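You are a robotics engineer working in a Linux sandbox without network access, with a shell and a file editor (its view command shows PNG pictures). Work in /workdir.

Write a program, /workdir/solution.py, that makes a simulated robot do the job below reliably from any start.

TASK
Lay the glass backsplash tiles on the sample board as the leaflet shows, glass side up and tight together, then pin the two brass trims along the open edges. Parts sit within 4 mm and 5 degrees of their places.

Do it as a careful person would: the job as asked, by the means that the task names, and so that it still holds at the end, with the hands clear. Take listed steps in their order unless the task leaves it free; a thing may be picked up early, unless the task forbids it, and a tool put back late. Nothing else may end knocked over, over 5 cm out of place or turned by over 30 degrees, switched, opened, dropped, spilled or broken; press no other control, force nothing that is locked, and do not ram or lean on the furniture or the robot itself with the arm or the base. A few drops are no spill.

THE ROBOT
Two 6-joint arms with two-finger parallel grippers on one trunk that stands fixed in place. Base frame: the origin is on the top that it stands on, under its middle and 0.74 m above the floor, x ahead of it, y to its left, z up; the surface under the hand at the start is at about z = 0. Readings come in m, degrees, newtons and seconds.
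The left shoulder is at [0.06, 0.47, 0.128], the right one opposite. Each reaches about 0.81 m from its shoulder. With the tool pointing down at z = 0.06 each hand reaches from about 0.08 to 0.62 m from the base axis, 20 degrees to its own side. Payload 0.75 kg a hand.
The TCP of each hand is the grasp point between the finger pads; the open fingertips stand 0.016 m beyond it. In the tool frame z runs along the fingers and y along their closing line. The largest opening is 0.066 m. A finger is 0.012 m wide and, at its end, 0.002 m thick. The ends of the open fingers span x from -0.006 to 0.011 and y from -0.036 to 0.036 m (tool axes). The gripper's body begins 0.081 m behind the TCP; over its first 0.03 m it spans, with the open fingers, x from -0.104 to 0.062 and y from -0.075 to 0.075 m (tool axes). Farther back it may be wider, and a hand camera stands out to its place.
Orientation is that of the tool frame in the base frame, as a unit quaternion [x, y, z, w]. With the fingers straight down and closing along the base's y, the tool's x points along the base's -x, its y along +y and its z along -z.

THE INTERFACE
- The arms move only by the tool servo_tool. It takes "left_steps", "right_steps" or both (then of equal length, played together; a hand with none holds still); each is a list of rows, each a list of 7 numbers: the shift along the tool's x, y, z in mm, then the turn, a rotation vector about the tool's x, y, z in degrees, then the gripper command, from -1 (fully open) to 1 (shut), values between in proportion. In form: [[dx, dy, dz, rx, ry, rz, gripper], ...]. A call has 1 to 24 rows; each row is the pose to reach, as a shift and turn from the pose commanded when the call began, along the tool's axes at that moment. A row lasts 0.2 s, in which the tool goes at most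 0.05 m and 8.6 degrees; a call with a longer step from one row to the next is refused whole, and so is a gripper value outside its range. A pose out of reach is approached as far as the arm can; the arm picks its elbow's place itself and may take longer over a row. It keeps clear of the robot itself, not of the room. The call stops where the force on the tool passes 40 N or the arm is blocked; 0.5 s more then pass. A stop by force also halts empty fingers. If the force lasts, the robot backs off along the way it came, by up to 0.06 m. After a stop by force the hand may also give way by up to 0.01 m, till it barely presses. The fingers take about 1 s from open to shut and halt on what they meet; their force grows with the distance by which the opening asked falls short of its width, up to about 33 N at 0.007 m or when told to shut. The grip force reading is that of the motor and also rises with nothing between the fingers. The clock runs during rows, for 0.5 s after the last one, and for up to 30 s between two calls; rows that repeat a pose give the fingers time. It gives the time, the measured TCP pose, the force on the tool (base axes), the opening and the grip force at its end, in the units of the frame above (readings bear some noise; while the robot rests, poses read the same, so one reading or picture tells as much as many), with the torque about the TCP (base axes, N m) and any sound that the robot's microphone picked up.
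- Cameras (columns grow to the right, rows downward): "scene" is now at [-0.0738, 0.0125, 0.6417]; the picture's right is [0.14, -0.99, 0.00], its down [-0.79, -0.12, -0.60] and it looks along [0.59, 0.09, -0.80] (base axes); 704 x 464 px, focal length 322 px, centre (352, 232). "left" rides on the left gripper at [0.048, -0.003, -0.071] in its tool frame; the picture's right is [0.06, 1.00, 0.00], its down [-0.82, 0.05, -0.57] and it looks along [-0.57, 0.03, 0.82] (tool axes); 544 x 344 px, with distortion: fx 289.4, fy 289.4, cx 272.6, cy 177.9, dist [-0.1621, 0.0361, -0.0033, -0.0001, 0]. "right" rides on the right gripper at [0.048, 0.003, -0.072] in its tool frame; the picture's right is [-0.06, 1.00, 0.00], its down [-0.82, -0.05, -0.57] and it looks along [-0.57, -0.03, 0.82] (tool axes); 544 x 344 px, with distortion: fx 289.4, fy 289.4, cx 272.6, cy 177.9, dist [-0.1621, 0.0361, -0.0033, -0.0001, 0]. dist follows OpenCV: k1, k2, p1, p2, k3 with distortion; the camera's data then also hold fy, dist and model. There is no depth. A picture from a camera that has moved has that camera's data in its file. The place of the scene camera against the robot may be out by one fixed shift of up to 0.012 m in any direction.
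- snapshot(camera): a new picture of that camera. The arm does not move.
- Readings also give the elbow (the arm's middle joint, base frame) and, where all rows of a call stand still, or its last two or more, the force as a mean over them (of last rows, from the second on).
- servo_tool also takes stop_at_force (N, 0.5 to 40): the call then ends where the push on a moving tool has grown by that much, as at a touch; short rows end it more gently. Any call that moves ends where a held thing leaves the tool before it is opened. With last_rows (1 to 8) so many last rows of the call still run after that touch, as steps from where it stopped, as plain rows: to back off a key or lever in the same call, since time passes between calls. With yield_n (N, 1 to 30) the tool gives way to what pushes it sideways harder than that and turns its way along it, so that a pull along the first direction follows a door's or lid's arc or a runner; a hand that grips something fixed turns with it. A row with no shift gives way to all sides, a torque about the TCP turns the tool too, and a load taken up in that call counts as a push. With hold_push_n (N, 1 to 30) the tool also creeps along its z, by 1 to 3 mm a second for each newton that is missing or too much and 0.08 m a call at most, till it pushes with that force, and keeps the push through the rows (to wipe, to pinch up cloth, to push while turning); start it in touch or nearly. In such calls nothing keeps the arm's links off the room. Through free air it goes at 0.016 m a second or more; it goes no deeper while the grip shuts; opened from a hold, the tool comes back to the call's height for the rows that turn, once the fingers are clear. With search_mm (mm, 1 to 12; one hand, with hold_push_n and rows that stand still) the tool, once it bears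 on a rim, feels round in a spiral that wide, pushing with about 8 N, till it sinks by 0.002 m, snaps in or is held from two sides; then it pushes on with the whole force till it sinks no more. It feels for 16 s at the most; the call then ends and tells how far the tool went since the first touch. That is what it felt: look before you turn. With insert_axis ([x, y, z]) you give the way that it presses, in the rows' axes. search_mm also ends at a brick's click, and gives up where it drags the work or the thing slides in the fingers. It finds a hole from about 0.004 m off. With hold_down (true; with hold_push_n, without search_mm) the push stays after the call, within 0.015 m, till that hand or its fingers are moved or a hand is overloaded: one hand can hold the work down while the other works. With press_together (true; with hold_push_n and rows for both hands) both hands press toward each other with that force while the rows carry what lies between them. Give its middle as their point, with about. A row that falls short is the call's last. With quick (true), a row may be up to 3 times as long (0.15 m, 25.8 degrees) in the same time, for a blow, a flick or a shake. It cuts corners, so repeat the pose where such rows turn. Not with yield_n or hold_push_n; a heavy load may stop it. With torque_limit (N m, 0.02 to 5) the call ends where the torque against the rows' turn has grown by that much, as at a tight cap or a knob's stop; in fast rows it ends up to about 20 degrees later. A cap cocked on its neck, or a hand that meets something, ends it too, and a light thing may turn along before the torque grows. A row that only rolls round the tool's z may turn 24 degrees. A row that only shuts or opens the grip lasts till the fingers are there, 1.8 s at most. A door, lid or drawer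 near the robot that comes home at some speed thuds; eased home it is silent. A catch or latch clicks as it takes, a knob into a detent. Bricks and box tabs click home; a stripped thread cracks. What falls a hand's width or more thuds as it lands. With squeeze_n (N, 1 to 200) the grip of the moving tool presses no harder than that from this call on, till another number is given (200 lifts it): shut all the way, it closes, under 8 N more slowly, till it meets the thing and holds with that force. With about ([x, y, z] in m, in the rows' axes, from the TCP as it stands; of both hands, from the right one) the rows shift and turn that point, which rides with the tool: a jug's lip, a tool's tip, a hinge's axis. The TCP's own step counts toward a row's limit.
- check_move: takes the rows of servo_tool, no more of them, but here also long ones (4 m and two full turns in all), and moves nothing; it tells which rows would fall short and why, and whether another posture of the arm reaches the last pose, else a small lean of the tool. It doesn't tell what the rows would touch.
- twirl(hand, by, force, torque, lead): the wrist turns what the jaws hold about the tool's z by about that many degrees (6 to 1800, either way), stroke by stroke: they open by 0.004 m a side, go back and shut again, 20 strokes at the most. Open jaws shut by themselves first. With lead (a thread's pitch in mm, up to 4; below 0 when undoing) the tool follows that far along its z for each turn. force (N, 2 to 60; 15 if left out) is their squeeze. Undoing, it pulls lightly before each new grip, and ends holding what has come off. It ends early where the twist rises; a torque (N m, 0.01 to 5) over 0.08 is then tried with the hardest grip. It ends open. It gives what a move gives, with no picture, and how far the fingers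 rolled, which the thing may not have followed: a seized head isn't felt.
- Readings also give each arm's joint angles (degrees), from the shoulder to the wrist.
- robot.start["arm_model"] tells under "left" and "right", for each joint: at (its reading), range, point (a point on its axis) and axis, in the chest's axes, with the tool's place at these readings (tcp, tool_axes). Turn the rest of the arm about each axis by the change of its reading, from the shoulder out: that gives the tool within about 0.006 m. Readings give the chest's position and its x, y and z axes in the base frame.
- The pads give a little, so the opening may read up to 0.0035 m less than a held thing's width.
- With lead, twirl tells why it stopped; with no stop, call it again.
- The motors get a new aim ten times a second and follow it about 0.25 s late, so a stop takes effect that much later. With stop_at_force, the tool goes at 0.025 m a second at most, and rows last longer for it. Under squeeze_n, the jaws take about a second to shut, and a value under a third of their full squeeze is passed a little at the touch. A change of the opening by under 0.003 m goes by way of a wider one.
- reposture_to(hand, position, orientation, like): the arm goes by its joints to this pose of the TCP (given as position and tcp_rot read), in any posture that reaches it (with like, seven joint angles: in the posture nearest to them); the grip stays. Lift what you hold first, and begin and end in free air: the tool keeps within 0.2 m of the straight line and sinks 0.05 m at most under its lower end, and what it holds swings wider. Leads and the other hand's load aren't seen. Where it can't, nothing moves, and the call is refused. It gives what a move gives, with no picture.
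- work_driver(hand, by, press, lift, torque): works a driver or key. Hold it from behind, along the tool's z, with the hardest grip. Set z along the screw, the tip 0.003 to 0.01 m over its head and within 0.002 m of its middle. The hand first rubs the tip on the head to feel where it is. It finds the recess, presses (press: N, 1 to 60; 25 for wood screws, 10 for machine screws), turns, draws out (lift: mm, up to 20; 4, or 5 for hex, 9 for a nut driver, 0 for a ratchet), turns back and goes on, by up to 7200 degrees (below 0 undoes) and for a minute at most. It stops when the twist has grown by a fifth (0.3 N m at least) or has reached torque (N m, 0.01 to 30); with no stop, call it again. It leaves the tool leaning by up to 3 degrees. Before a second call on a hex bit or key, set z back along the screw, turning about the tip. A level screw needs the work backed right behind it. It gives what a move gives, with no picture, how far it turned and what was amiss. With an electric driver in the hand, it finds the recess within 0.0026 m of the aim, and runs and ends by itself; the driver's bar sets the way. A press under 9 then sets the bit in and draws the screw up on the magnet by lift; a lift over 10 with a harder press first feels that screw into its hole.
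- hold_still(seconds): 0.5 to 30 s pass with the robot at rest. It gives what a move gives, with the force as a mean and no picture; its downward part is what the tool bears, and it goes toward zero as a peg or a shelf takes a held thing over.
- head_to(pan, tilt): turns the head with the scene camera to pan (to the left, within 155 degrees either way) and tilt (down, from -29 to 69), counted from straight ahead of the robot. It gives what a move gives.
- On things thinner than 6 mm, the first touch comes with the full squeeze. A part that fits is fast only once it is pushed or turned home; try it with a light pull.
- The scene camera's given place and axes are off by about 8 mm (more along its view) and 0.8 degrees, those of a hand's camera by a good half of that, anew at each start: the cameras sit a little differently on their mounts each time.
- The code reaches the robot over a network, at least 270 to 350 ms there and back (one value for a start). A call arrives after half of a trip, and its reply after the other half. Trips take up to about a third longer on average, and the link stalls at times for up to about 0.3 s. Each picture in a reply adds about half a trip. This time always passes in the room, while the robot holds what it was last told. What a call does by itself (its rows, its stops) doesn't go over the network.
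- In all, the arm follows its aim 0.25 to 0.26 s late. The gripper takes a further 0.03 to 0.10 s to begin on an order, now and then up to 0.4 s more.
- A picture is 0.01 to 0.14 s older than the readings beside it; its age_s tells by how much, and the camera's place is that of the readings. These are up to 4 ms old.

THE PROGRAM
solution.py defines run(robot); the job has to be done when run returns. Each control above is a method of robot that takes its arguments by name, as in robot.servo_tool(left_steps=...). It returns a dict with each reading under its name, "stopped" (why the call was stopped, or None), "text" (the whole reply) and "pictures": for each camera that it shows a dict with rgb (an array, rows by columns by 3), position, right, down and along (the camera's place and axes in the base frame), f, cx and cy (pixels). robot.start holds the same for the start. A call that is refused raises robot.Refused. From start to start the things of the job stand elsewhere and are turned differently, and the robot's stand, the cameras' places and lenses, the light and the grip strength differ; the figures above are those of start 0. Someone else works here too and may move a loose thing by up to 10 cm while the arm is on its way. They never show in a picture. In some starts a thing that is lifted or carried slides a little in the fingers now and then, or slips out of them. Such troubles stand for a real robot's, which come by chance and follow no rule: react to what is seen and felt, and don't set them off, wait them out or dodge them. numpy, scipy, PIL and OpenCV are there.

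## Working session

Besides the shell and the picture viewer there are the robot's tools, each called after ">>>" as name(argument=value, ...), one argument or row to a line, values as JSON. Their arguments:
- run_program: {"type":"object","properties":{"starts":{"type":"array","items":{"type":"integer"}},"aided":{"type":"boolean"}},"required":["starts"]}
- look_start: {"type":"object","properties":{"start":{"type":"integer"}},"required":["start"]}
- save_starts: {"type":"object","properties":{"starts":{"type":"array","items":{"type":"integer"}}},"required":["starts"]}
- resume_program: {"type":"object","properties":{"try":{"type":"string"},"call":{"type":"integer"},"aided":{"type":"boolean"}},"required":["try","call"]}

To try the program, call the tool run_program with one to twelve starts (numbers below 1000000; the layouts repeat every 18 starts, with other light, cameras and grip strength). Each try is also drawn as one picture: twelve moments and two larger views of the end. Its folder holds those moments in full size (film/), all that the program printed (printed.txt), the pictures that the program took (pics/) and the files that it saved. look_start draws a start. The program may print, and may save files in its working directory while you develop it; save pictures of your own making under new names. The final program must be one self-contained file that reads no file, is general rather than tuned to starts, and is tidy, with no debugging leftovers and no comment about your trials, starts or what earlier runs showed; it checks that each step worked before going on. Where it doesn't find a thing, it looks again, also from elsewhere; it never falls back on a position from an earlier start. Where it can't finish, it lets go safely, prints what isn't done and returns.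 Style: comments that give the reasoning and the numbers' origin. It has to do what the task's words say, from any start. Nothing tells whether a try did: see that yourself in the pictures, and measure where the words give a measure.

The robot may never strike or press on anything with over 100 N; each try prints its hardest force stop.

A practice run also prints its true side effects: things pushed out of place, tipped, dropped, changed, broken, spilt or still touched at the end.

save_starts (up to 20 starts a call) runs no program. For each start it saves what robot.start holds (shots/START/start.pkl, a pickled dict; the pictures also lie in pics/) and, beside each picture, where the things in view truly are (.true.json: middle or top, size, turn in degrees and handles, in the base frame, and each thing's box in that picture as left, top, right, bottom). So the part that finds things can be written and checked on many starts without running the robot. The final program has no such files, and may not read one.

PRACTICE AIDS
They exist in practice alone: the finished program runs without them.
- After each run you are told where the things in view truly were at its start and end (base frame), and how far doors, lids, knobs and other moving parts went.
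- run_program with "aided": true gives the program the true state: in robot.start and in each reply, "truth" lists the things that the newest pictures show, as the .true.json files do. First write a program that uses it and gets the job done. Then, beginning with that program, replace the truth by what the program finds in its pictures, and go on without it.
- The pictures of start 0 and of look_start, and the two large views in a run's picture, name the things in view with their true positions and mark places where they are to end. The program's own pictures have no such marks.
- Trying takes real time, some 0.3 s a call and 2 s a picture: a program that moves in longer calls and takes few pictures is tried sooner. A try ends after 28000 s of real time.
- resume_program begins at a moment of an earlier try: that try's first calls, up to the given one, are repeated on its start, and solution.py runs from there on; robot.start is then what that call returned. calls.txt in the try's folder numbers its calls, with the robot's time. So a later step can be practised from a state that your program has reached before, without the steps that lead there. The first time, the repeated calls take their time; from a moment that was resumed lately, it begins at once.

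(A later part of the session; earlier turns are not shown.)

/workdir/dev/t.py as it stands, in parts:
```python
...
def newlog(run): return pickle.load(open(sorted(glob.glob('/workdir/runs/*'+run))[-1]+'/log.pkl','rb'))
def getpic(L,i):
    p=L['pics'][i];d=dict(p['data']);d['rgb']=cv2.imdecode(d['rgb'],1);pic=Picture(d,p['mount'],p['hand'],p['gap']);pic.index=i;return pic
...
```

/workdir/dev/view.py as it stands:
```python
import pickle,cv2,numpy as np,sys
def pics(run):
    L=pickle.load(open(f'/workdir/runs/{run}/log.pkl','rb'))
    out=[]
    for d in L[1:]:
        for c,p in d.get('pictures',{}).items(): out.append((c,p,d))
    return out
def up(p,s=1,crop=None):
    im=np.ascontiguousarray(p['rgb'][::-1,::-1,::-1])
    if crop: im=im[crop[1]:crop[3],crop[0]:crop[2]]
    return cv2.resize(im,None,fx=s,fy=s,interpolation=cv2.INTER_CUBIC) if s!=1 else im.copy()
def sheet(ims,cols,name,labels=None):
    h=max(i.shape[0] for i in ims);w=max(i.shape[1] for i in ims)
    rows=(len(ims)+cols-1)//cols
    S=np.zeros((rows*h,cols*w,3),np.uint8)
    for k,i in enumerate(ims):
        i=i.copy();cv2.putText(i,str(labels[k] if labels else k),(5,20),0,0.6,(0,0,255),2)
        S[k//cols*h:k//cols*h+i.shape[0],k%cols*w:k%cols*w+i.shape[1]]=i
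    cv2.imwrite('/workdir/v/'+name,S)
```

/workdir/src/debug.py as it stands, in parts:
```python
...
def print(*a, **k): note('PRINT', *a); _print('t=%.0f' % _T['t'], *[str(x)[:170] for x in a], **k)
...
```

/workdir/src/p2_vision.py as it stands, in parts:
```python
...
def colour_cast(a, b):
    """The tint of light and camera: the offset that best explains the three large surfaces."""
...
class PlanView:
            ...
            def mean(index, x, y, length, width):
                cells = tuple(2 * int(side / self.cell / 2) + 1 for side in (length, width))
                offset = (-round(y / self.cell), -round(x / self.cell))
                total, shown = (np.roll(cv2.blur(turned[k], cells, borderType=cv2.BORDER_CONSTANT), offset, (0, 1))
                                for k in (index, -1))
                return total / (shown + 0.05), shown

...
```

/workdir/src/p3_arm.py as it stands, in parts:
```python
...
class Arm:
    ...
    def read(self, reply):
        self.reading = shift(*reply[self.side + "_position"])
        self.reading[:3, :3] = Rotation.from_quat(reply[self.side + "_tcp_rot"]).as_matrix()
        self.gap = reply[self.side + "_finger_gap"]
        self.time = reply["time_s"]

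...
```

```bash
cd /workdir; export OMP_NUM_THREADS=1; python3 dev/show.py 022_start9 15,16,17,30,31,32 3 1 && cp v/a.png v/s9.png; cut -c1-600 runs/022_start9/notes.txt | sed -n '12p;20p'
```

```text
90 t=246 p34 look_for teal tile [197 315  23] | blue mosaic? [ 284 -244   27] | white tile? [ 568 -245    0] | short brass? [ 315 -351   11] | blue mosaic [ 340 -244   24] | white tile [ 404 -242   27] | long brass  [ 334 -449    8] | white tile? [275 333  33] | white half  [295 211  23] | green tile? [354 348  29] | green tile [431 361  34]
143 t=435 p57 look_for teal tile [197 315  23] | blue mosaic? [ 284 -244   27] | white tile? [ 568 -245    0] | short brass? [ 315 -351   11] | blue mosaic [ 340 -244   24] | white tile [ 404 -242   27] | long brass  [ 334 -449    8] | white tile? [275 333  33] | teal half t? [455 243  25] | white half  [296 213  25] | green tile? [354 348  29] | green tile [431 361  34]
```

View /workdir/v/s9.png

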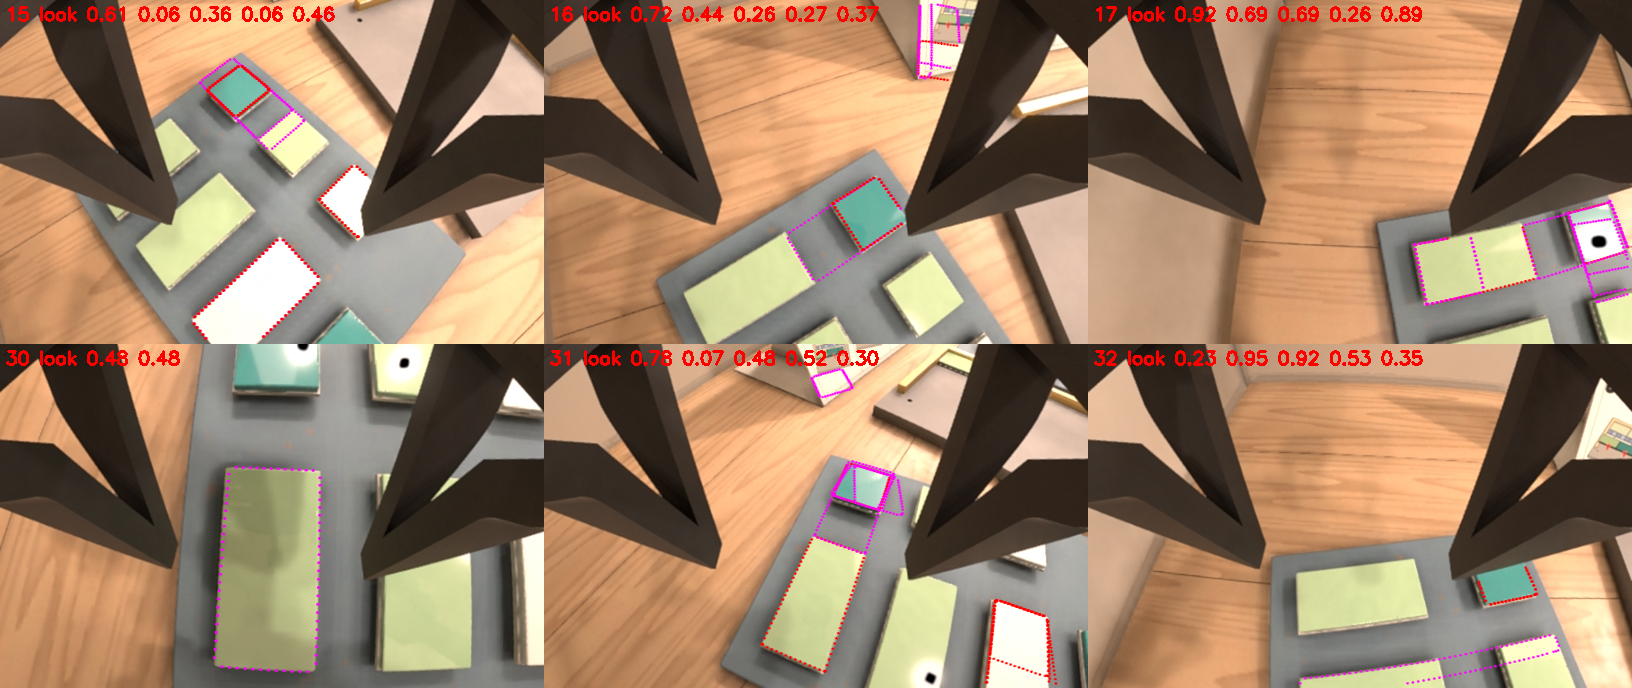

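```bash
cd /workdir; export OMP_NUM_THREADS=1; cat > /tmp/c1.py <<'E'
exec(open('/workdir/dev/t.py').read())
import sys
for run in ['022_start9','022_start14','022_start5']:
    L=newlog(run)
    out={'left':[],'right':[]}
    for i in range(0,min(len(L['pics']),60)):
        pic=getpic(L,i)
        logs=np.log(pic.rgb+5);a,b=logs[...,0]-logs[...,1],logs[...,2]-logs[...,1]
        us=(pic.free>0)&(pic.rgb.max(2)<250)&(pic.rgb.max(2)>50)
        out[L['pics'][i]['side']].append('%d:%.2f,%.2f'%(i,*colour_cast(a[us],b[us])))
    print(run)
    for k in out: print(k,' '.join(out[k]))
L=newlog('022_start9')
for i,pts in ((30,[(270,220),(420,260),(170,50),(80,150),(275,20)]),(15,[(200,235),(295,145),(300,200),(100,50)]),(16,[(200,290),(300,260),(200,100)])):
    pic=getpic(L,i);im=pic.rgb[::-1,::-1]
    for x,y in pts:
        c=im[y-3:y+4,x-3:x+4].mean((0,1));l=np.log(c+5);print(i,(x,y),c.round(),round(l[0]-l[1],2),round(l[2]-l[1],2),pic.colours['green'][::-1,::-1][y,x])
E
timeout 200 python3 /tmp/c1.py
```

```text
022_start9
left 0:0.02,-0.04 2:0.15,-0.11 3:0.15,-0.11 4:0.15,-0.12 5:0.15,-0.11 6:0.15,-0.11 7:0.15,-0.11 8:0.15,-0.11 15:0.00,-0.03 16:0.00,-0.03 17:0.02,-0.04 18:0.02,-0.04 19:0.01,-0.03 30:0.01,-0.04 31:0.01,-0.03 32:0.00,-0.03 33:0.01,-0.03 34:0.17,-0.12 35:0.01,-0.03 36:0.01,-0.03 37:0.00,-0.03 38:0.01,-0.03 39:0.17,-0.12 40:0.01,-0.03 41:0.01,-0.03 42:0.00,-0.03 43:0.01,-0.03 44:0.17,-0.12 45:0.01,-0.03 46:0.01,-0.03 47:0.00,-0.03 48:0.01,-0.03 49:0.00,-0.03 50:0.00,-0.03 51:0.00,-0.03 52:0.02,-0.04 53:0.01,-0.03 54:0.01,-0.03 55:0.00,-0.03 56:0.01,-0.03 57:0.17,-0.12 58:0.01,-0.03
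right 1:0.09,-0.07 9:0.07,-0.07 10:0.07,-0.08 11:0.07,-0.07 12:0.08,-0.08 13:0.07,-0.07 14:0.07,-0.07 20:0.09,-0.07 21:0.09,-0.08 22:0.09,-0.07 23:0.09,-0.07 24:0.09,-0.08 25:0.08,-0.07 26:0.08,-0.07 27:0.08,-0.10 28:0.07,-0.08 29:0.07,-0.08
022_start14
left 0:0.01,-0.04 2:0.15,-0.12 3:0.15,-0.13 4:0.15,-0.13 5:0.15,-0.13 6:0.15,-0.12 7:0.15,-0.12 8:0.15,-0.13 15:0.00,-0.04 16:0.15,-0.13 17:0.01,-0.05 18:0.01,-0.05 19:0.00,-0.04 28:0.15,-0.12 29:0.15,-0.12 30:0.00,-0.04 31:0.00,-0.04 32:0.01,-0.05 33:0.01,-0.05 34:0.02,-0.05 35:0.02,-0.05 36:0.16,-0.13 37:0.15,-0.13 38:0.15,-0.13 39:0.00,-0.04 40:0.00,-0.04 41:0.01,-0.04 42:0.01,-0.04 43:0.00,-0.04 49:0.02,-0.05 50:0.02,-0.04 51:0.01,-0.04 52:0.15,-0.13 53:0.15,-0.12 54:0.01,-0.05 55:0.01,-0.05 56:0.15,-0.13 57:0.15,-0.13 58:0.15,-0.12 59:0.15,-0.13
right 1:0.10,-0.10 9:0.09,-0.11 10:0.09,-0.11 11:0.09,-0.10 12:0.09,-0.11 13:0.09,-0.10 14:0.09,-0.11 20:0.11,-0.11 21:0.10,-0.10 22:0.08,-0.07 23:0.08,-0.08 24:0.09,-0.08 25:0.10,-0.10 26:0.10,-0.10 27:0.09,-0.11 44:0.11,-0.11 45:0.11,-0.10 46:0.08,-0.07 47:0.08,-0.07 48:0.08,-0.07
022_start5
left 0:0.07,-0.09 2:0.05,-0.08 3:0.05,-0.08 4:0.05,-0.08 5:0.05,-0.08 6:0.05,-0.08 7:0.05,-0.08 8:0.05,-0.08 15:0.06,-0.08 16:0.05,-0.09 17:0.07,-0.09 18:0.07,-0.09 19:0.07,-0.09 25:0.06,-0.09 26:0.06,-0.10 27:0.05,-0.08 29:0.05,-0.08 30:0.05,-0.08 31:0.07,-0.09 32:0.07,-0.09 33:0.05,-0.08 34:0.05,-0.08 35:0.05,-0.09 36:0.06,-0.09 37:0.06,-0.09 38:0.05,-0.08 39:0.05,-0.08 40:0.05,-0.08 46:0.05,-0.08 47:0.05,-0.08 48:0.05,-0.08 49:0.05,-0.08 50:0.05,-0.08 51:0.05,-0.08 52:0.05,-0.08 53:0.06,-0.08 54:0.06,-0.09 55:0.07,-0.09 56:0.07,-0.09 57:0.07,-0.09
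right 1:0.06,-0.06 9:0.05,-0.07 10:0.05,-0.07 11:0.05,-0.06 12:0.05,-0.07 13:0.05,-0.06 14:0.05,-0.06 20:0.07,-0.07 21:0.07,-0.07 22:0.07,-0.07 23:0.07,-0.07 24:0.07,-0.07 28:0.05,-0.07 41:0.05,-0.07 42:0.05,-0.07 43:0.06,-0.06 44:0.06,-0.06 45:0.05,-0.07 58:0.07,-0.07 59:0.07,-0.07
30 (270, 220) [135. 135.  92.] -0.0 -0.37 0.0
30 (420, 260) [205. 214. 152.] -0.04 -0.33 0.5822704
30 (170, 50) [223. 162. 116.] 0.31 -0.32 0.0
30 (80, 150) [51. 44. 36.] 0.13 -0.18 0.0
30 (275, 20) [181. 216. 198.] -0.17 -0.09 0.52574384
15 (200, 235) [239. 245. 177.] -0.02 -0.32 0.06728135
15 (295, 145) [255. 255. 191.] -0.0 -0.28 0.0
15 (300, 200) [171. 172. 169.] -0.0 -0.02 0.0
15 (100, 50) [52. 42. 35.] 0.2 -0.17 0.0
16 (200, 290) [221. 226. 163.] -0.02 -0.32 0.07293664
16 (300, 260) [148. 146. 142.] 0.01 -0.03 0.0
16 (200, 100) [242. 173. 122.] 0.33 -0.34 0.0
```

```bash
cd /workdir; for s in 13 14 16; do echo == $s; grep -n -v -e SAVE -e "inspect" -e " lower " runs/022_start$s/notes.txt | cut -c1-200 | awk '/PRINT/{p=1} {a[NR]=$0} p&&!d{for(i=NR-5;i<NR;i++)print a[i]; d=1} p{print}' | head -48; done
```

```text
== 13
18:123 t=320 p38 push green half tile [0. 1. 0.] [  0. -14.   0.]
20:131 t=338 p40 push green half tile [-1.  0.  0.] [ 3. -0. -0.]
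23:141 t=360 p43 pick True right blue mosaic strip [ 361. -274.   26.] lean 0 gap 23.5
25:153 t=390 p45 push blue mosaic strip [0. 1. 0.] [  0. -14.   0.]
26:159 t=401 p48 locate_board [293.4  44.8  20.1  -0.1   0.1  87.6]
28:163 t=409 p50 PRINT Trouble: the blue mosaic strip is no longer at [ 0.2 -0.   0. ]
29:165 t=413 p51 locate_board [293.5  44.5  18.9   0.1   0.2  87.8]
30:167 t=416 p52 look_for teal half t [440 351  25] | green tile [370 475  29] | white half  [280 363  33] | white tile [290 483  30] | teal tile [209 489  34] | blue mosaic? [ 298 -232   27] | white 
31:172 t=432 p54 PRINT Trouble: the right fingers came down on something
32:178 t=447 p56 PRINT Trouble: the right fingers came down on something
33:185 t=469 p58 PRINT Trouble: the right fingers came down on something
34:192 t=491 p60 PRINT Trouble: the right fingers came down on something
35:198 t=506 p62 PRINT Trouble: the right fingers came down on something
36:198 t=506 p62 PRINT Stopped, because the right fingers came down on something. Not in place: blue mosaic strip, blue mosaic strip, white half tile, white tile, white tile, green tile, teal tile, te
== 14
1:6 t=13 p2 locate_board [ 249.3   67.8   20.4   -1.1    0.1 -166.9]
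2:32 t=75 p14 calibrate [-0.3  0.2 -0.4  0.6 -0.4 -1.3 -0.4  0.  -0.   1.  -1.   3.6] [ 253.9   62.8   20.    -0.    -0.  -165.9]
4:55 t=147 p24 survey wall 0.750 green half  [469 336  35] | teal half t? [552 336  23] | green tile [475 455  32] | white tile [397 462  28] | white half  [395 340  23] | teal tile [317 466  25] | gr
6:62 t=164 p26 pick True right green tile [ 241. -228.   27.] lean 16 gap 48.7
8:76 t=202 p28 push green tile [0. 1. 0.] [  0. -14.   0.]
11:81 t=214 p30 PRINT Trouble: the green tile is no longer at [0.5 0.5 0. ]
12:87 t=232 p33 look_for teal half t? [552 336  23] | teal tile [317 466  25] | blue mosaic [ 356 -203   24] | white tile [ 422 -188   27] | short brass [ 346 -312   31] | short brass? [ 399 -356    8
13:94 t=249 p35 pick True left green tile [477. 460.  27.] lean 0 gap 48.9
15:109 t=286 p37 push green tile [0. 1. 0.] [  0. -14.   0.]
18:151 t=405 p55 pick True left green half tile [472. 338.  26.] lean -8 gap 48.4
20:164 t=442 p57 push green half tile [0. 1. 0.] [  0. -14.   0.]
22:172 t=461 p59 push green half tile [-1.  0.  0.] [ 3. -0. -0.]
25:182 t=484 p62 pick True right blue mosaic strip [ 358. -203.   27.] lean -16 gap 23.6
27:197 t=527 p64 push blue mosaic strip [0. 1. 0.] [  0. -14.   0.]
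30:255 t=699 p90 pick True right blue mosaic strip [ 305. -215.   26.] lean 0 gap 23.6
32:267 t=731 p92 push blue mosaic strip [0. 1. 0.] [  0. -14.   0.]
34:275 t=749 p94 push blue mosaic strip [-1.  0.  0.] [ 3. -0. -0.]
37:282 t=763 p97 PRINT Trouble: the white half tile is no longer at [0.4 0.3 0. ]
38:285 t=770 p98 locate_board [ 253.7   63.4   19.5    0.1    0.1 -166. ]
39:287 t=774 p99 look_for short brass? [ 399 -356    8] | white tile [397 461  28] | teal tile [318 464  24] | green tile? [551 449  38] | teal half t? [552 336  23] | green tile? [245 -24  21] | whit
40:294 t=789 p101 pick True left white half tile [391. 342.  28.] lean 0 gap 48.7
42:307 t=821 p103 push white half tile [0. 1. 0.] [  0. -14.   0.]
45:312 t=831 p105 PRINT Trouble: the white tile is no longer at [0.4 0.5 0. ]
46:314 t=834 p106 look_for short brass? [ 399 -356    8] | green tile? [551 449  38] | green tile? [245 -24  21] | white tile [ 421 -188   27] | green tile? [362  18  17] | short brass [ 346 -312   31
47:321 t=849 p108 pick True left white tile [397. 460.  27.] lean 0 gap 49.1
49:335 t=885 p110 push white tile [0. 1. 0.] [  0. -14.   0.]
52:346 t=909 p113 pick True right white tile [ 421. -188.   27.] lean 8 gap 48.7
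54:361 t=950 p115 push white tile [0. 1. 0.] [  0. -14.   0.]
56:366 t=960 p117 PRINT Trouble: the left arm fell short of its goal
58:375 t=978 p119 push white tile [-1.  0.  0.] [ 3. -0. -0.]
61:381 t=995 p121 PRINT Trouble: the green tile is no longer at [0.6 0.4 0. ]
62:389 t=1016 p125 look_for short brass? [ 399 -356    8] | green tile? [245 -24  21] | green tile? [362  18  17] | short brass [ 346 -312   31] | teal tile? [316 466  24]
63:397 t=1038 p128 PRINT Trouble: the left fingers came down on something
64:404 t=1058 p130 PRINT Trouble: the left fingers came down on something
65:410 t=1071 p132 PRINT Trouble: the left fingers came down on something
66:417 t=1090 p134 PRINT Trouble: the left fingers came down on something
67:424 t=1110 p136 PRINT Trouble: the left fingers came down on something
68:424 t=1110 p136 PRINT Stopped, because the left fingers came down on something. Not in place: green tile, teal tile, teal half tile, short brass trim, long brass trim
== 16
56:288 t=718 p78 push white tile [0. 1. 0.] [  0. -14.   0.]
58:296 t=736 p80 push white tile [-1.  0.  0.] [ 1.3 -0.  -0. ]
61:307 t=760 p83 pick True right white tile [ 492. -153.   28.] lean 30 gap 49.0
63:320 t=797 p85 push white tile [0. 1. 0.] [  0. -14.   0.]
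65:328 t=815 p87 push white tile [-1.  0.  0.] [ 3. -0. -0.]
68:347 t=860 p96 PRINT Trouble: the left fingers came down on something
69:353 t=872 p98 PRINT Trouble: the left fingers came down on something
70:359 t=884 p100 PRINT Trouble: the left fingers came down on something
71:365 t=896 p102 PRINT Trouble: the left fingers came down on something
72:371 t=908 p104 PRINT Trouble: the left fingers came down on something
73:377 t=920 p106 PRINT Trouble: the left fingers came down on something
74:377 t=920 p106 PRINT Stopped, because the left fingers came down on something. Not in place: green tile, teal tile, teal half tile, short brass trim, long brass trim
```

```bash
cd /workdir; export OMP_NUM_THREADS=1; python3 dev/show.py 022_start13 44,45,46,47,49,50,52,53,54 3 1 && cp v/a.png v/s13.png; python3 dev/show.py 022_start16 91,92,93,94,95,96,022_start14/121,126,127 3 1 && cp v/a.png v/s16.png; sed -n '63,70p' runs/022_start16/notes.txt | cut -c1-200; sed -n '4p' runs/022_start16/notes.txt | cut -c1-600
```

```text
320 t=797 p85 push white tile [0. 1. 0.] [  0. -14.   0.]
322 t=799 p86 inspect white tile [ 0.7  0.5  0.2 -0.1  0.  -0.1]
328 t=815 p87 push white tile [-1.  0.  0.] [ 3. -0. -0.]
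330 t=817 p88 inspect white tile [ 0.7 -0.3  0.  -0.   0.   0.1]
330 t=817 p88 insist SAVE tile white tile
347 t=860 p96 PRINT Trouble: the left fingers came down on something
353 t=872 p98 PRINT Trouble: the left fingers came down on something
359 t=884 p100 PRINT Trouble: the left fingers came down on something
55 t=146 p24 survey wall 0.765 white tile? [572 257  37] | green tile? [362 528  29] | green tile [441 515  32] | green half  [342 406  34] | white half  [262 423  34] | white tile [284 541  31] | teal tile [204 550  36] | teal half t [422 399  32] | blue mosaic [ 439 -132    7] | short brass? [ 246 -257   30] | blue mosaic [ 370 -135   26] | white tile [ 495 -150   24]
```

View /workdir/v/s13.png

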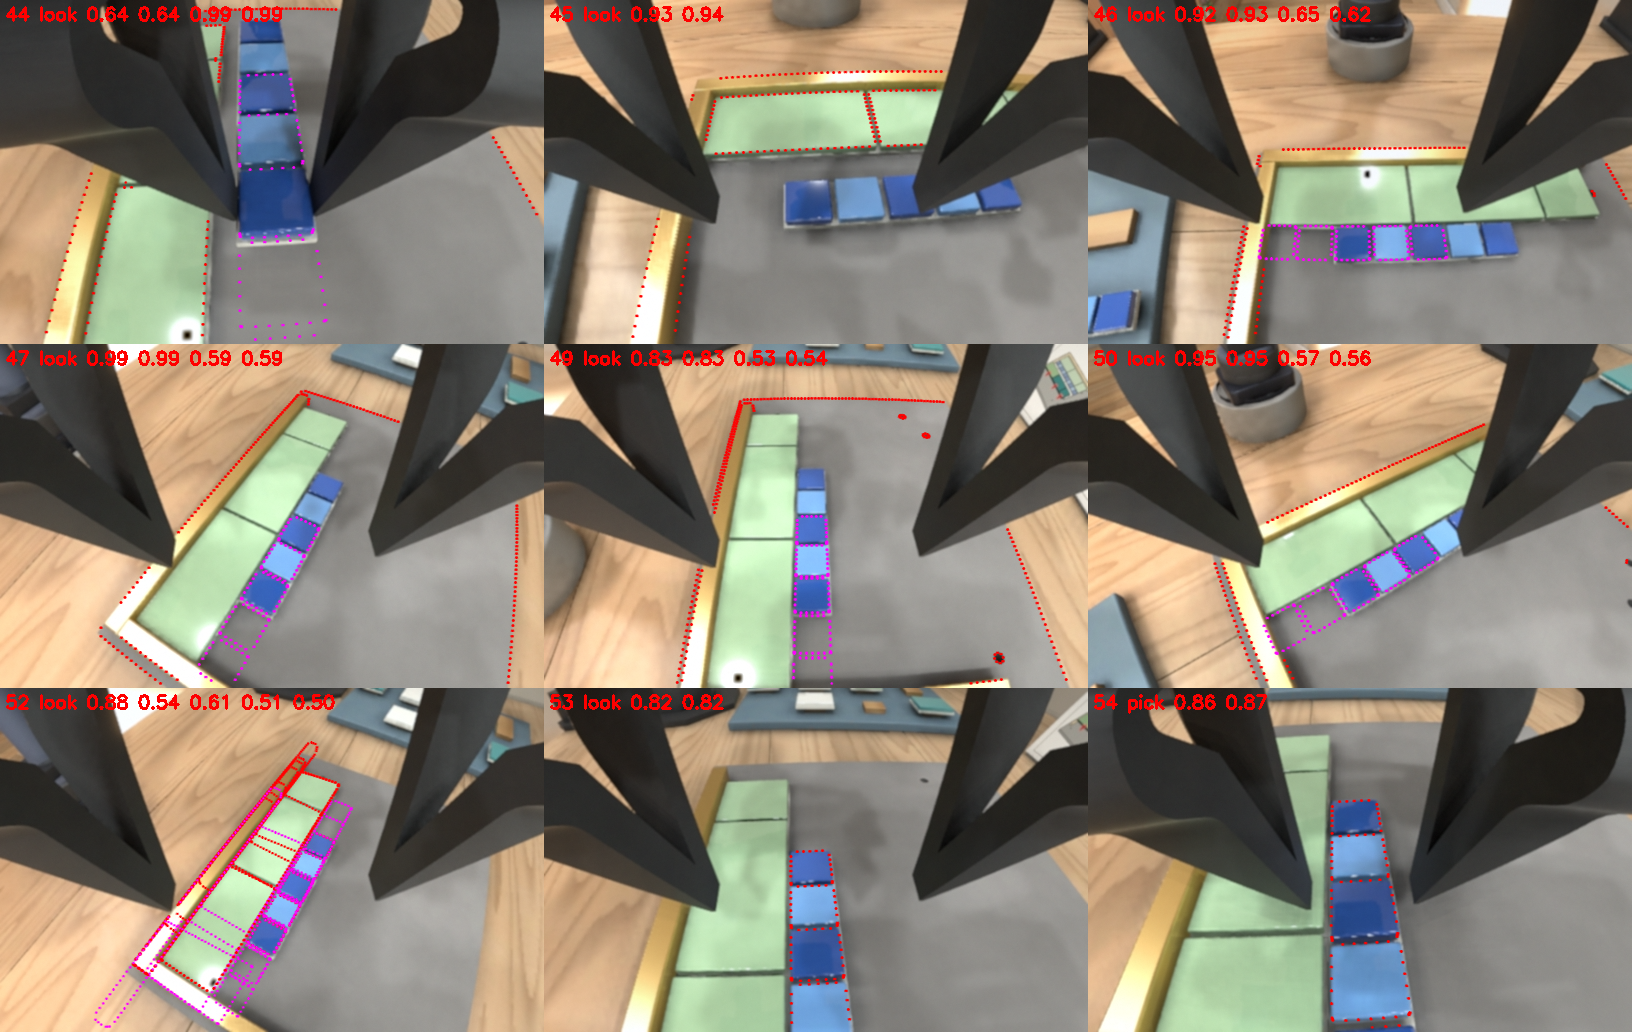

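View /workdir/v/s16.png

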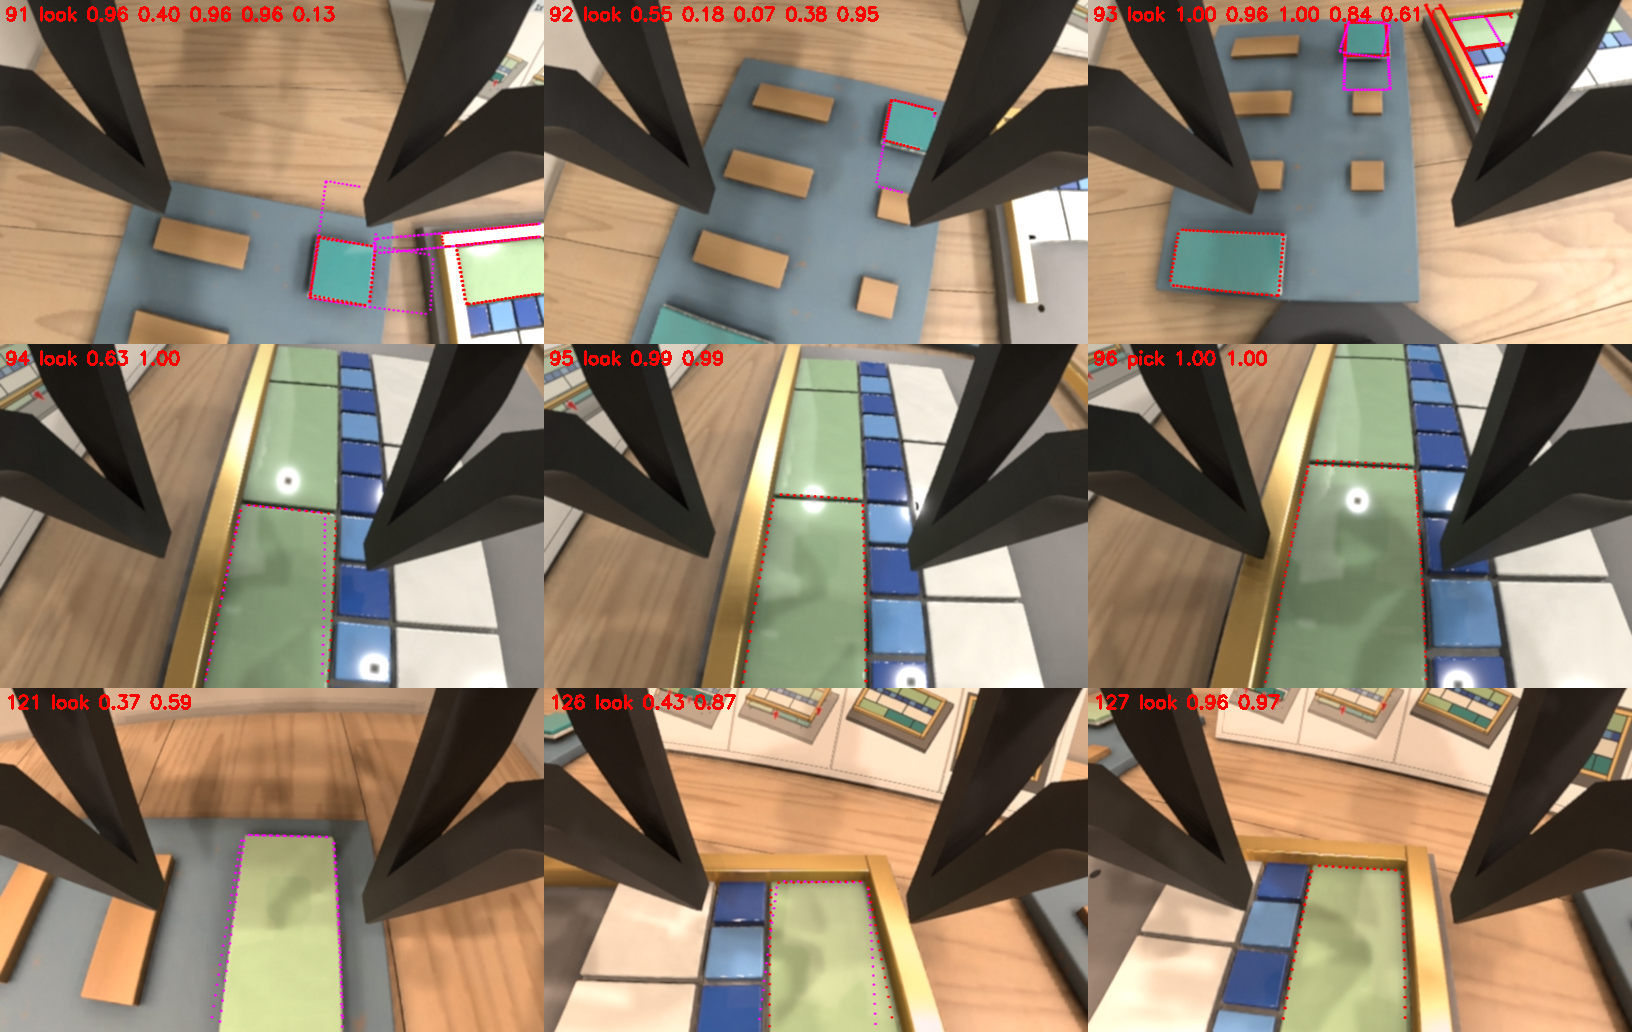

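```bash
cd /workdir; export OMP_NUM_THREADS=1; grep -n -v -e SAVE -e "inspect" -e " lower " runs/022_start3/notes.txt | cut -c1-220 | head -50; ls runs/022_start3
```

```text
1:6 t=14 p2 locate_board [ 327.7   82.7   13.4    5.9    4.  -166.6]
2:32 t=76 p14 calibrate [ 2.2 -0.7  0.  -4.7  0.3  1.4  0.6 -0.2  0.1 -0.2 -2.3 -0.1] [ 319.    76.5   20.    -0.    -0.  -165.7]
4:55 t=151 p24 survey wall 0.680 teal half t [453 315  29] | long brass ? [618 316  31] | white half  [292 320  33] | green tile [456 432  35] | green tile [377 436  30] | green half  [363 322  39] | white tile [298 439 
6:63 t=170 p26 pick True left green tile [378. 439.  30.] lean -16 gap 49.1
8:76 t=202 p28 push green tile [0. 1. 0.] [  0. -14.   0.]
11:86 t=224 p31 pick True left green tile [458. 434.  31.] lean -8 gap 48.8
12:87 t=227 p31 [stopped: stopped in row 10 (left hand): the held thing left the tool; the commanded pose is now the measured one]
13:87 t=227 p31 PRINT Trouble: the left arm stopped in row 10 (left hand): the held thing left the tool; the commanded pose is now the measured one
14:90 t=232 p32 locate_board [ 317.8   76.5   19.6    0.2    0.5 -165.7]
15:94 t=244 p34 look_for long brass ? [618 316  31] | white half  [292 320  33] | green tile? [ 307 -186   21] | blue mosaic [ 374 -199   23] | white tile [ 496 -211   25] | blue mosaic? [ 429 -207   32] | short brass? [
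16:101 t=260 p36 pick True left green tile [446. 396.  32.] lean -8 gap 48.7
18:115 t=300 p38 push green tile [0. 1. 0.] [  0. -14.   0.]
21:124 t=317 p41 pick True left green half tile [373. 319.  29.] lean 0 gap 48.6
23:137 t=349 p43 push green half tile [0. 1. 0.] [  0. -14.   0.]
25:147 t=370 p46 push green half tile [-1.  0.  0.] [ 3. -0. -0.]
28:157 t=393 p49 pick True right blue mosaic strip [ 376. -202.   28.] lean 30 gap 23.4
29:158 t=396 p49 [stopped: stopped in row 8 (right hand): the held thing left the tool; the commanded pose is now the measured one]
30:158 t=396 p49 PRINT Trouble: the right arm stopped in row 8 (right hand): the held thing left the tool; the commanded pose is now the measured one
31:161 t=401 p50 locate_board [ 319.    76.2   20.1    0.1   -0.2 -165.9]
32:170 t=438 p54 look_for long brass ? [618 316  31] | white half  [292 320  33] | long brass  [ 341 -413    7] | short brass? [633 347  27] | white tile [298 439  31] | teal tile [217 441  29] | teal half t [453 311  27
33:178 t=460 p56 pick True right blue mosaic strip [ 431. -208.   28.] lean 30 gap 23.6
35:192 t=500 p58 push blue mosaic strip [0. 1. 0.] [  0. -14.   0.]
38:275 t=752 p97 PRINT Trouble: no blue mosaic strip was found
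39:357 t=1020 p135 PRINT Trouble: no blue mosaic strip was found
40:439 t=1288 p173 PRINT Trouble: no blue mosaic strip was found
41:521 t=1551 p211 PRINT Trouble: no blue mosaic strip was found
42:603 t=1816 p249 PRINT Trouble: no blue mosaic strip was found
43:685 t=2069 p287 PRINT Trouble: no blue mosaic strip was found
44:685 t=2069 p287 PRINT Stopped, because no blue mosaic strip was found. Not in place: blue mosaic strip, white half tile, white tile, white tile, green tile, teal tile, teal half tile, short brass trim, long brass trim
calls.txt
film
film.png
log.pkl
notes.txt
pics
printed.txt
saves.pkl
solution.py
```

```bash
cd /workdir; export OMP_NUM_THREADS=1; python3 dev/show.py 022_start3 49,51,52,53,54,55 3 1 && cp v/a.png v/s3.png
```

```text
(no output)
```

View /workdir/v/s3.png

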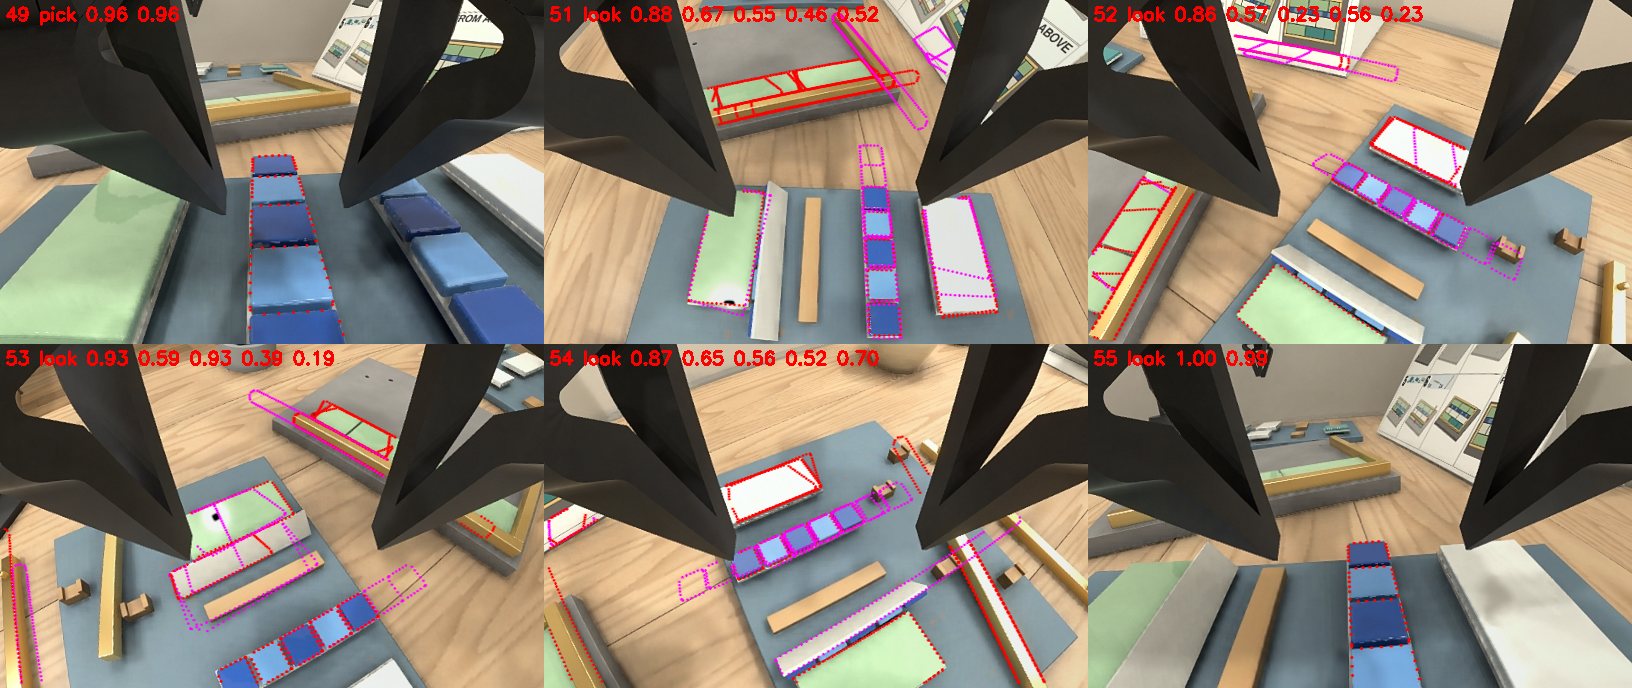

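```bash
cd /workdir; cat dev/nearfit4.py; cat dev/x_near2.py; cat runs/022_start3/printed.txt | tail -12; cat dev/stops.py
```

```text
exec(open('/workdir/dev/t.py').read())
sp=np.array([(-2,39,-14,-24),(-3,42,-74,-10),(-19,33,-72,-12),(-77,0,-107,-9),(7,11,-140,36)]);pts=np.r_[sp[:,:3],sp[:,:3]*(1,-1,1)];rad=np.r_[sp[:,3],sp[:,3]]
def clr(side,h):
    w=(apply(h,pts*MM)-(*shoulder(side)[:2],0))*1e3;d=np.hypot(w[:,0],w[:,1])-149;z=w[:,2]-107
    return (np.hypot(np.maximum(d,0),np.maximum(z,0))+np.minimum(np.maximum(d,z),0)-rad).min()
class R: start=pickle.load(open('/workdir/shots/3/start.pkl','rb'))
arm=Arm(R,'left')
for n,x,y,yaw in [(1,219,516,-77),(12,219,434,-85),(3,219,445,-93),(4,227,490,-81),(8,205,398,-105),(9,192,322,-79),(11,232,451,-79),(16,201,556,-99),(13,212,493,-96)]:
    P=shift(x*MM,y*MM,.026)@turn(2,yaw*DEG);o=[]
    for al,le,t in itertools.product((0,-20,20,-40,40),LEANS,(0,1)):
        h=P@turn(2,t*math.pi)@grip_pose(TEAL,le,al*MM)
        if arm.solve(h) is not None: o.append((round(clr('left',h)),al,round(le/DEG),t,round(apply(h,Room.HAND)[:,1].max()*1e3)))
    print(n,'centre',max(a for a in o if a[1]==0),'20:',max(a for a in o if abs(a[1])==20),'all',sorted(o)[::-1][:4])
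def _work(self):
    out = []; rng = np.random.default_rng(1)
    for arm in self.arms: self.park(arm)
    for k in range(3000):
        if len(out) >= 520: break
        arm = self.arms[len(out) % 8 == 7]; s = -SIDES[arm.side]; foot = len(out) % 5 < 3
        c = shoulder(arm.side)[:2] if foot else np.zeros(2)
        b = s * (rng.uniform(-75, 50) if foot else rng.uniform(-50, 65)) * DEG; u = np.array([math.cos(b), math.sin(b)])
        z = rng.choice([0.012, 0.024, 0.024, 0.024, 0.07, 0.13]); facing = rng.uniform(-180, 180) * DEG; lean = rng.uniform(-30, 30) * DEG; roll = rng.choice([0, 0, 1]) * rng.uniform(-20, 20) * DEG
        H = lambda r: hand_pose(*(c + r * u), z, facing, lean) @ turn(0, roll)
        r0 = 0.215 if foot else 0.2
        rs = r0 - np.arange(20) * (0.0045 if foot else 0.006)
        if arm.solve(H(r0 + 0.04)) is None or any(arm.solve(H(r), SAFE_LEEWAY / 2) is None for r in rs[:14:3]): continue
        j = arm.solve(H(r0 + 0.04)); poses = [forward(arm.side, (arm.joints + j) / 2), H(r0 + 0.04)] + [H(r) for r in rs]
        rows = [(to_step(inverse(arm.command) @ p @ inverse(TCP_TO_HAND)) / np.repeat([MM, DEG], 3)).round(2).tolist() + [-1.0 if len(out) % 3 else 0.5] for p in poses]
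        try: t = arm.robot.check_move(**{arm.side + '_steps': rows})['text']
        except arm.robot.Refused as e: t = 'refused %s' % e
        out.append(dict(side=arm.side, foot=foot, poses=poses, text=t, grip=rows[0][-1], b=b, rs=rs))
    _pk.dump(out, open('near.pkl', 'wb'))
Job.work = _work
t=227 Trouble: the left arm stopped in row 10 (left hand): the held thing left the tool; the commanded pose is now the measured one
t=396 Trouble: the right arm stopped in row 8 (right hand): the held thing left the tool; the commanded pose is now the measured one
t=752 Trouble: no blue mosaic strip was found
t=1020 Trouble: no blue mosaic strip was found
t=1288 Trouble: no blue mosaic strip was found
t=1551 Trouble: no blue mosaic strip was found
t=1816 Trouble: no blue mosaic strip was found
t=2069 Trouble: no blue mosaic strip was found
t=2069 Stopped, because no blue mosaic strip was found. Not in place: blue mosaic strip, white half tile, white tile, white tile, green tile, teal tile, teal half tile, short brass trim, long brass trim
calls 689 pics 288 sim s 2081.9 cpu 752
exec(open('/workdir/dev/t.py').read())
for r in sys.argv[1:]:
    L=newlog(r);k=0
    for c in L['calls']:
        t=c['reply'].get('text','')
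        if c['name']=='servo_tool' and ('out of reach' in t or c['reply'].get('stopped')) and 'left the tool' not in t and k<2:
            k+=1;side='left' if 'left_steps' in c['args'] else 'right';pl=[p for p in L['plays'] if p['n']>=c['n']][0]
            print(r,c['n'],c['where'],len(c['args'][side+'_steps']),'|',[l for l in t.split('\n') if 'reach' in l or 'stopped' in l][0][:260])
            with np.printoptions(precision=0): print('   from',pl['before']/DEG,'to',pl['rows'][-1]/DEG,forward(side,pl['rows'][-1])[:3,3]*1e3,'at',pl['after']/DEG,forward(side,pl['after'])[:3,3]*1e3)
```

```bash
cd /workdir; cat dev/nearfit3.py; ls runs/023_start1
```

```text
__name__='x';exec(open('/workdir/dev/nearfit.py').read())
def clear(P,sp,cyl):
    pts=np.r_[sp[:,:3],sp[:,:3]*(1,-1,1)];rad=np.r_[sp[:,3],sp[:,3]]
    w=np.einsum('nij,kj->nki',P[:,:3,:3],pts)+P[:,None,:3,3]*1e3;r=np.hypot(w[...,0],w[...,1]);out=[]
    for R,H in cyl:
        d=r-R;h=w[...,2]-H;out.append(np.hypot(np.maximum(d,0),np.maximum(h,0))+np.minimum(np.maximum(d,h),0))
    return (np.min(out,0)-rad).min(1)
PP={f:np.array([s[0] for s in S[f]]) for f in S};TT={f:np.array([s[1] for s in S[f]]) for f in S}
def allres(p):
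    sp=p[8:].reshape(-1,4);o=[]
    for f,cyl in ((True,p[:4].reshape(2,2)),(False,[p[4:6],(p[6],600)])):
        c=clear(PP[f],sp,cyl);T=TT[f];o.append(np.where(T==1,c,np.where(T==0,np.minimum(c,0),np.maximum(c,0))))
    return o
rng=np.random.default_rng(2);out=[]
for t in range(8):
    p0=np.r_[np.array([115,30,115,100,60,30,20,0.])+rng.normal(size=8)*10,(np.array([(-2,30,-14,10),(-6,42,-70,22),(-6,50,-101,22),(-90,0,-110,20),(50,0,-100,15),(0,0,-135,55)])+rng.normal(size=(6,4))*7).ravel()]
    r=least_squares(lambda p:np.r_[np.concatenate(allres(p)),(p-p0)*.03],p0,loss="soft_l1",f_scale=2,max_nfev=60);out.append((r.cost,r.x))
for c,x in sorted(out,key=lambda o:o[0])[:3]:
    print(round(c),np.round(x[:8]),np.round(x[8:]).reshape(-1,4).tolist())
    for e,f in zip(allres(np.round(x)),(True,False)): print('  ',np.percentile(e[TT[f]==1],[1,5,50,95,99]),e[TT[f]!=1].min(),e[TT[f]!=1].max())
calls.txt
film
film.png
log.pkl
near.pkl
notes.txt
pics
printed.txt
saves.pkl
solution.py
```

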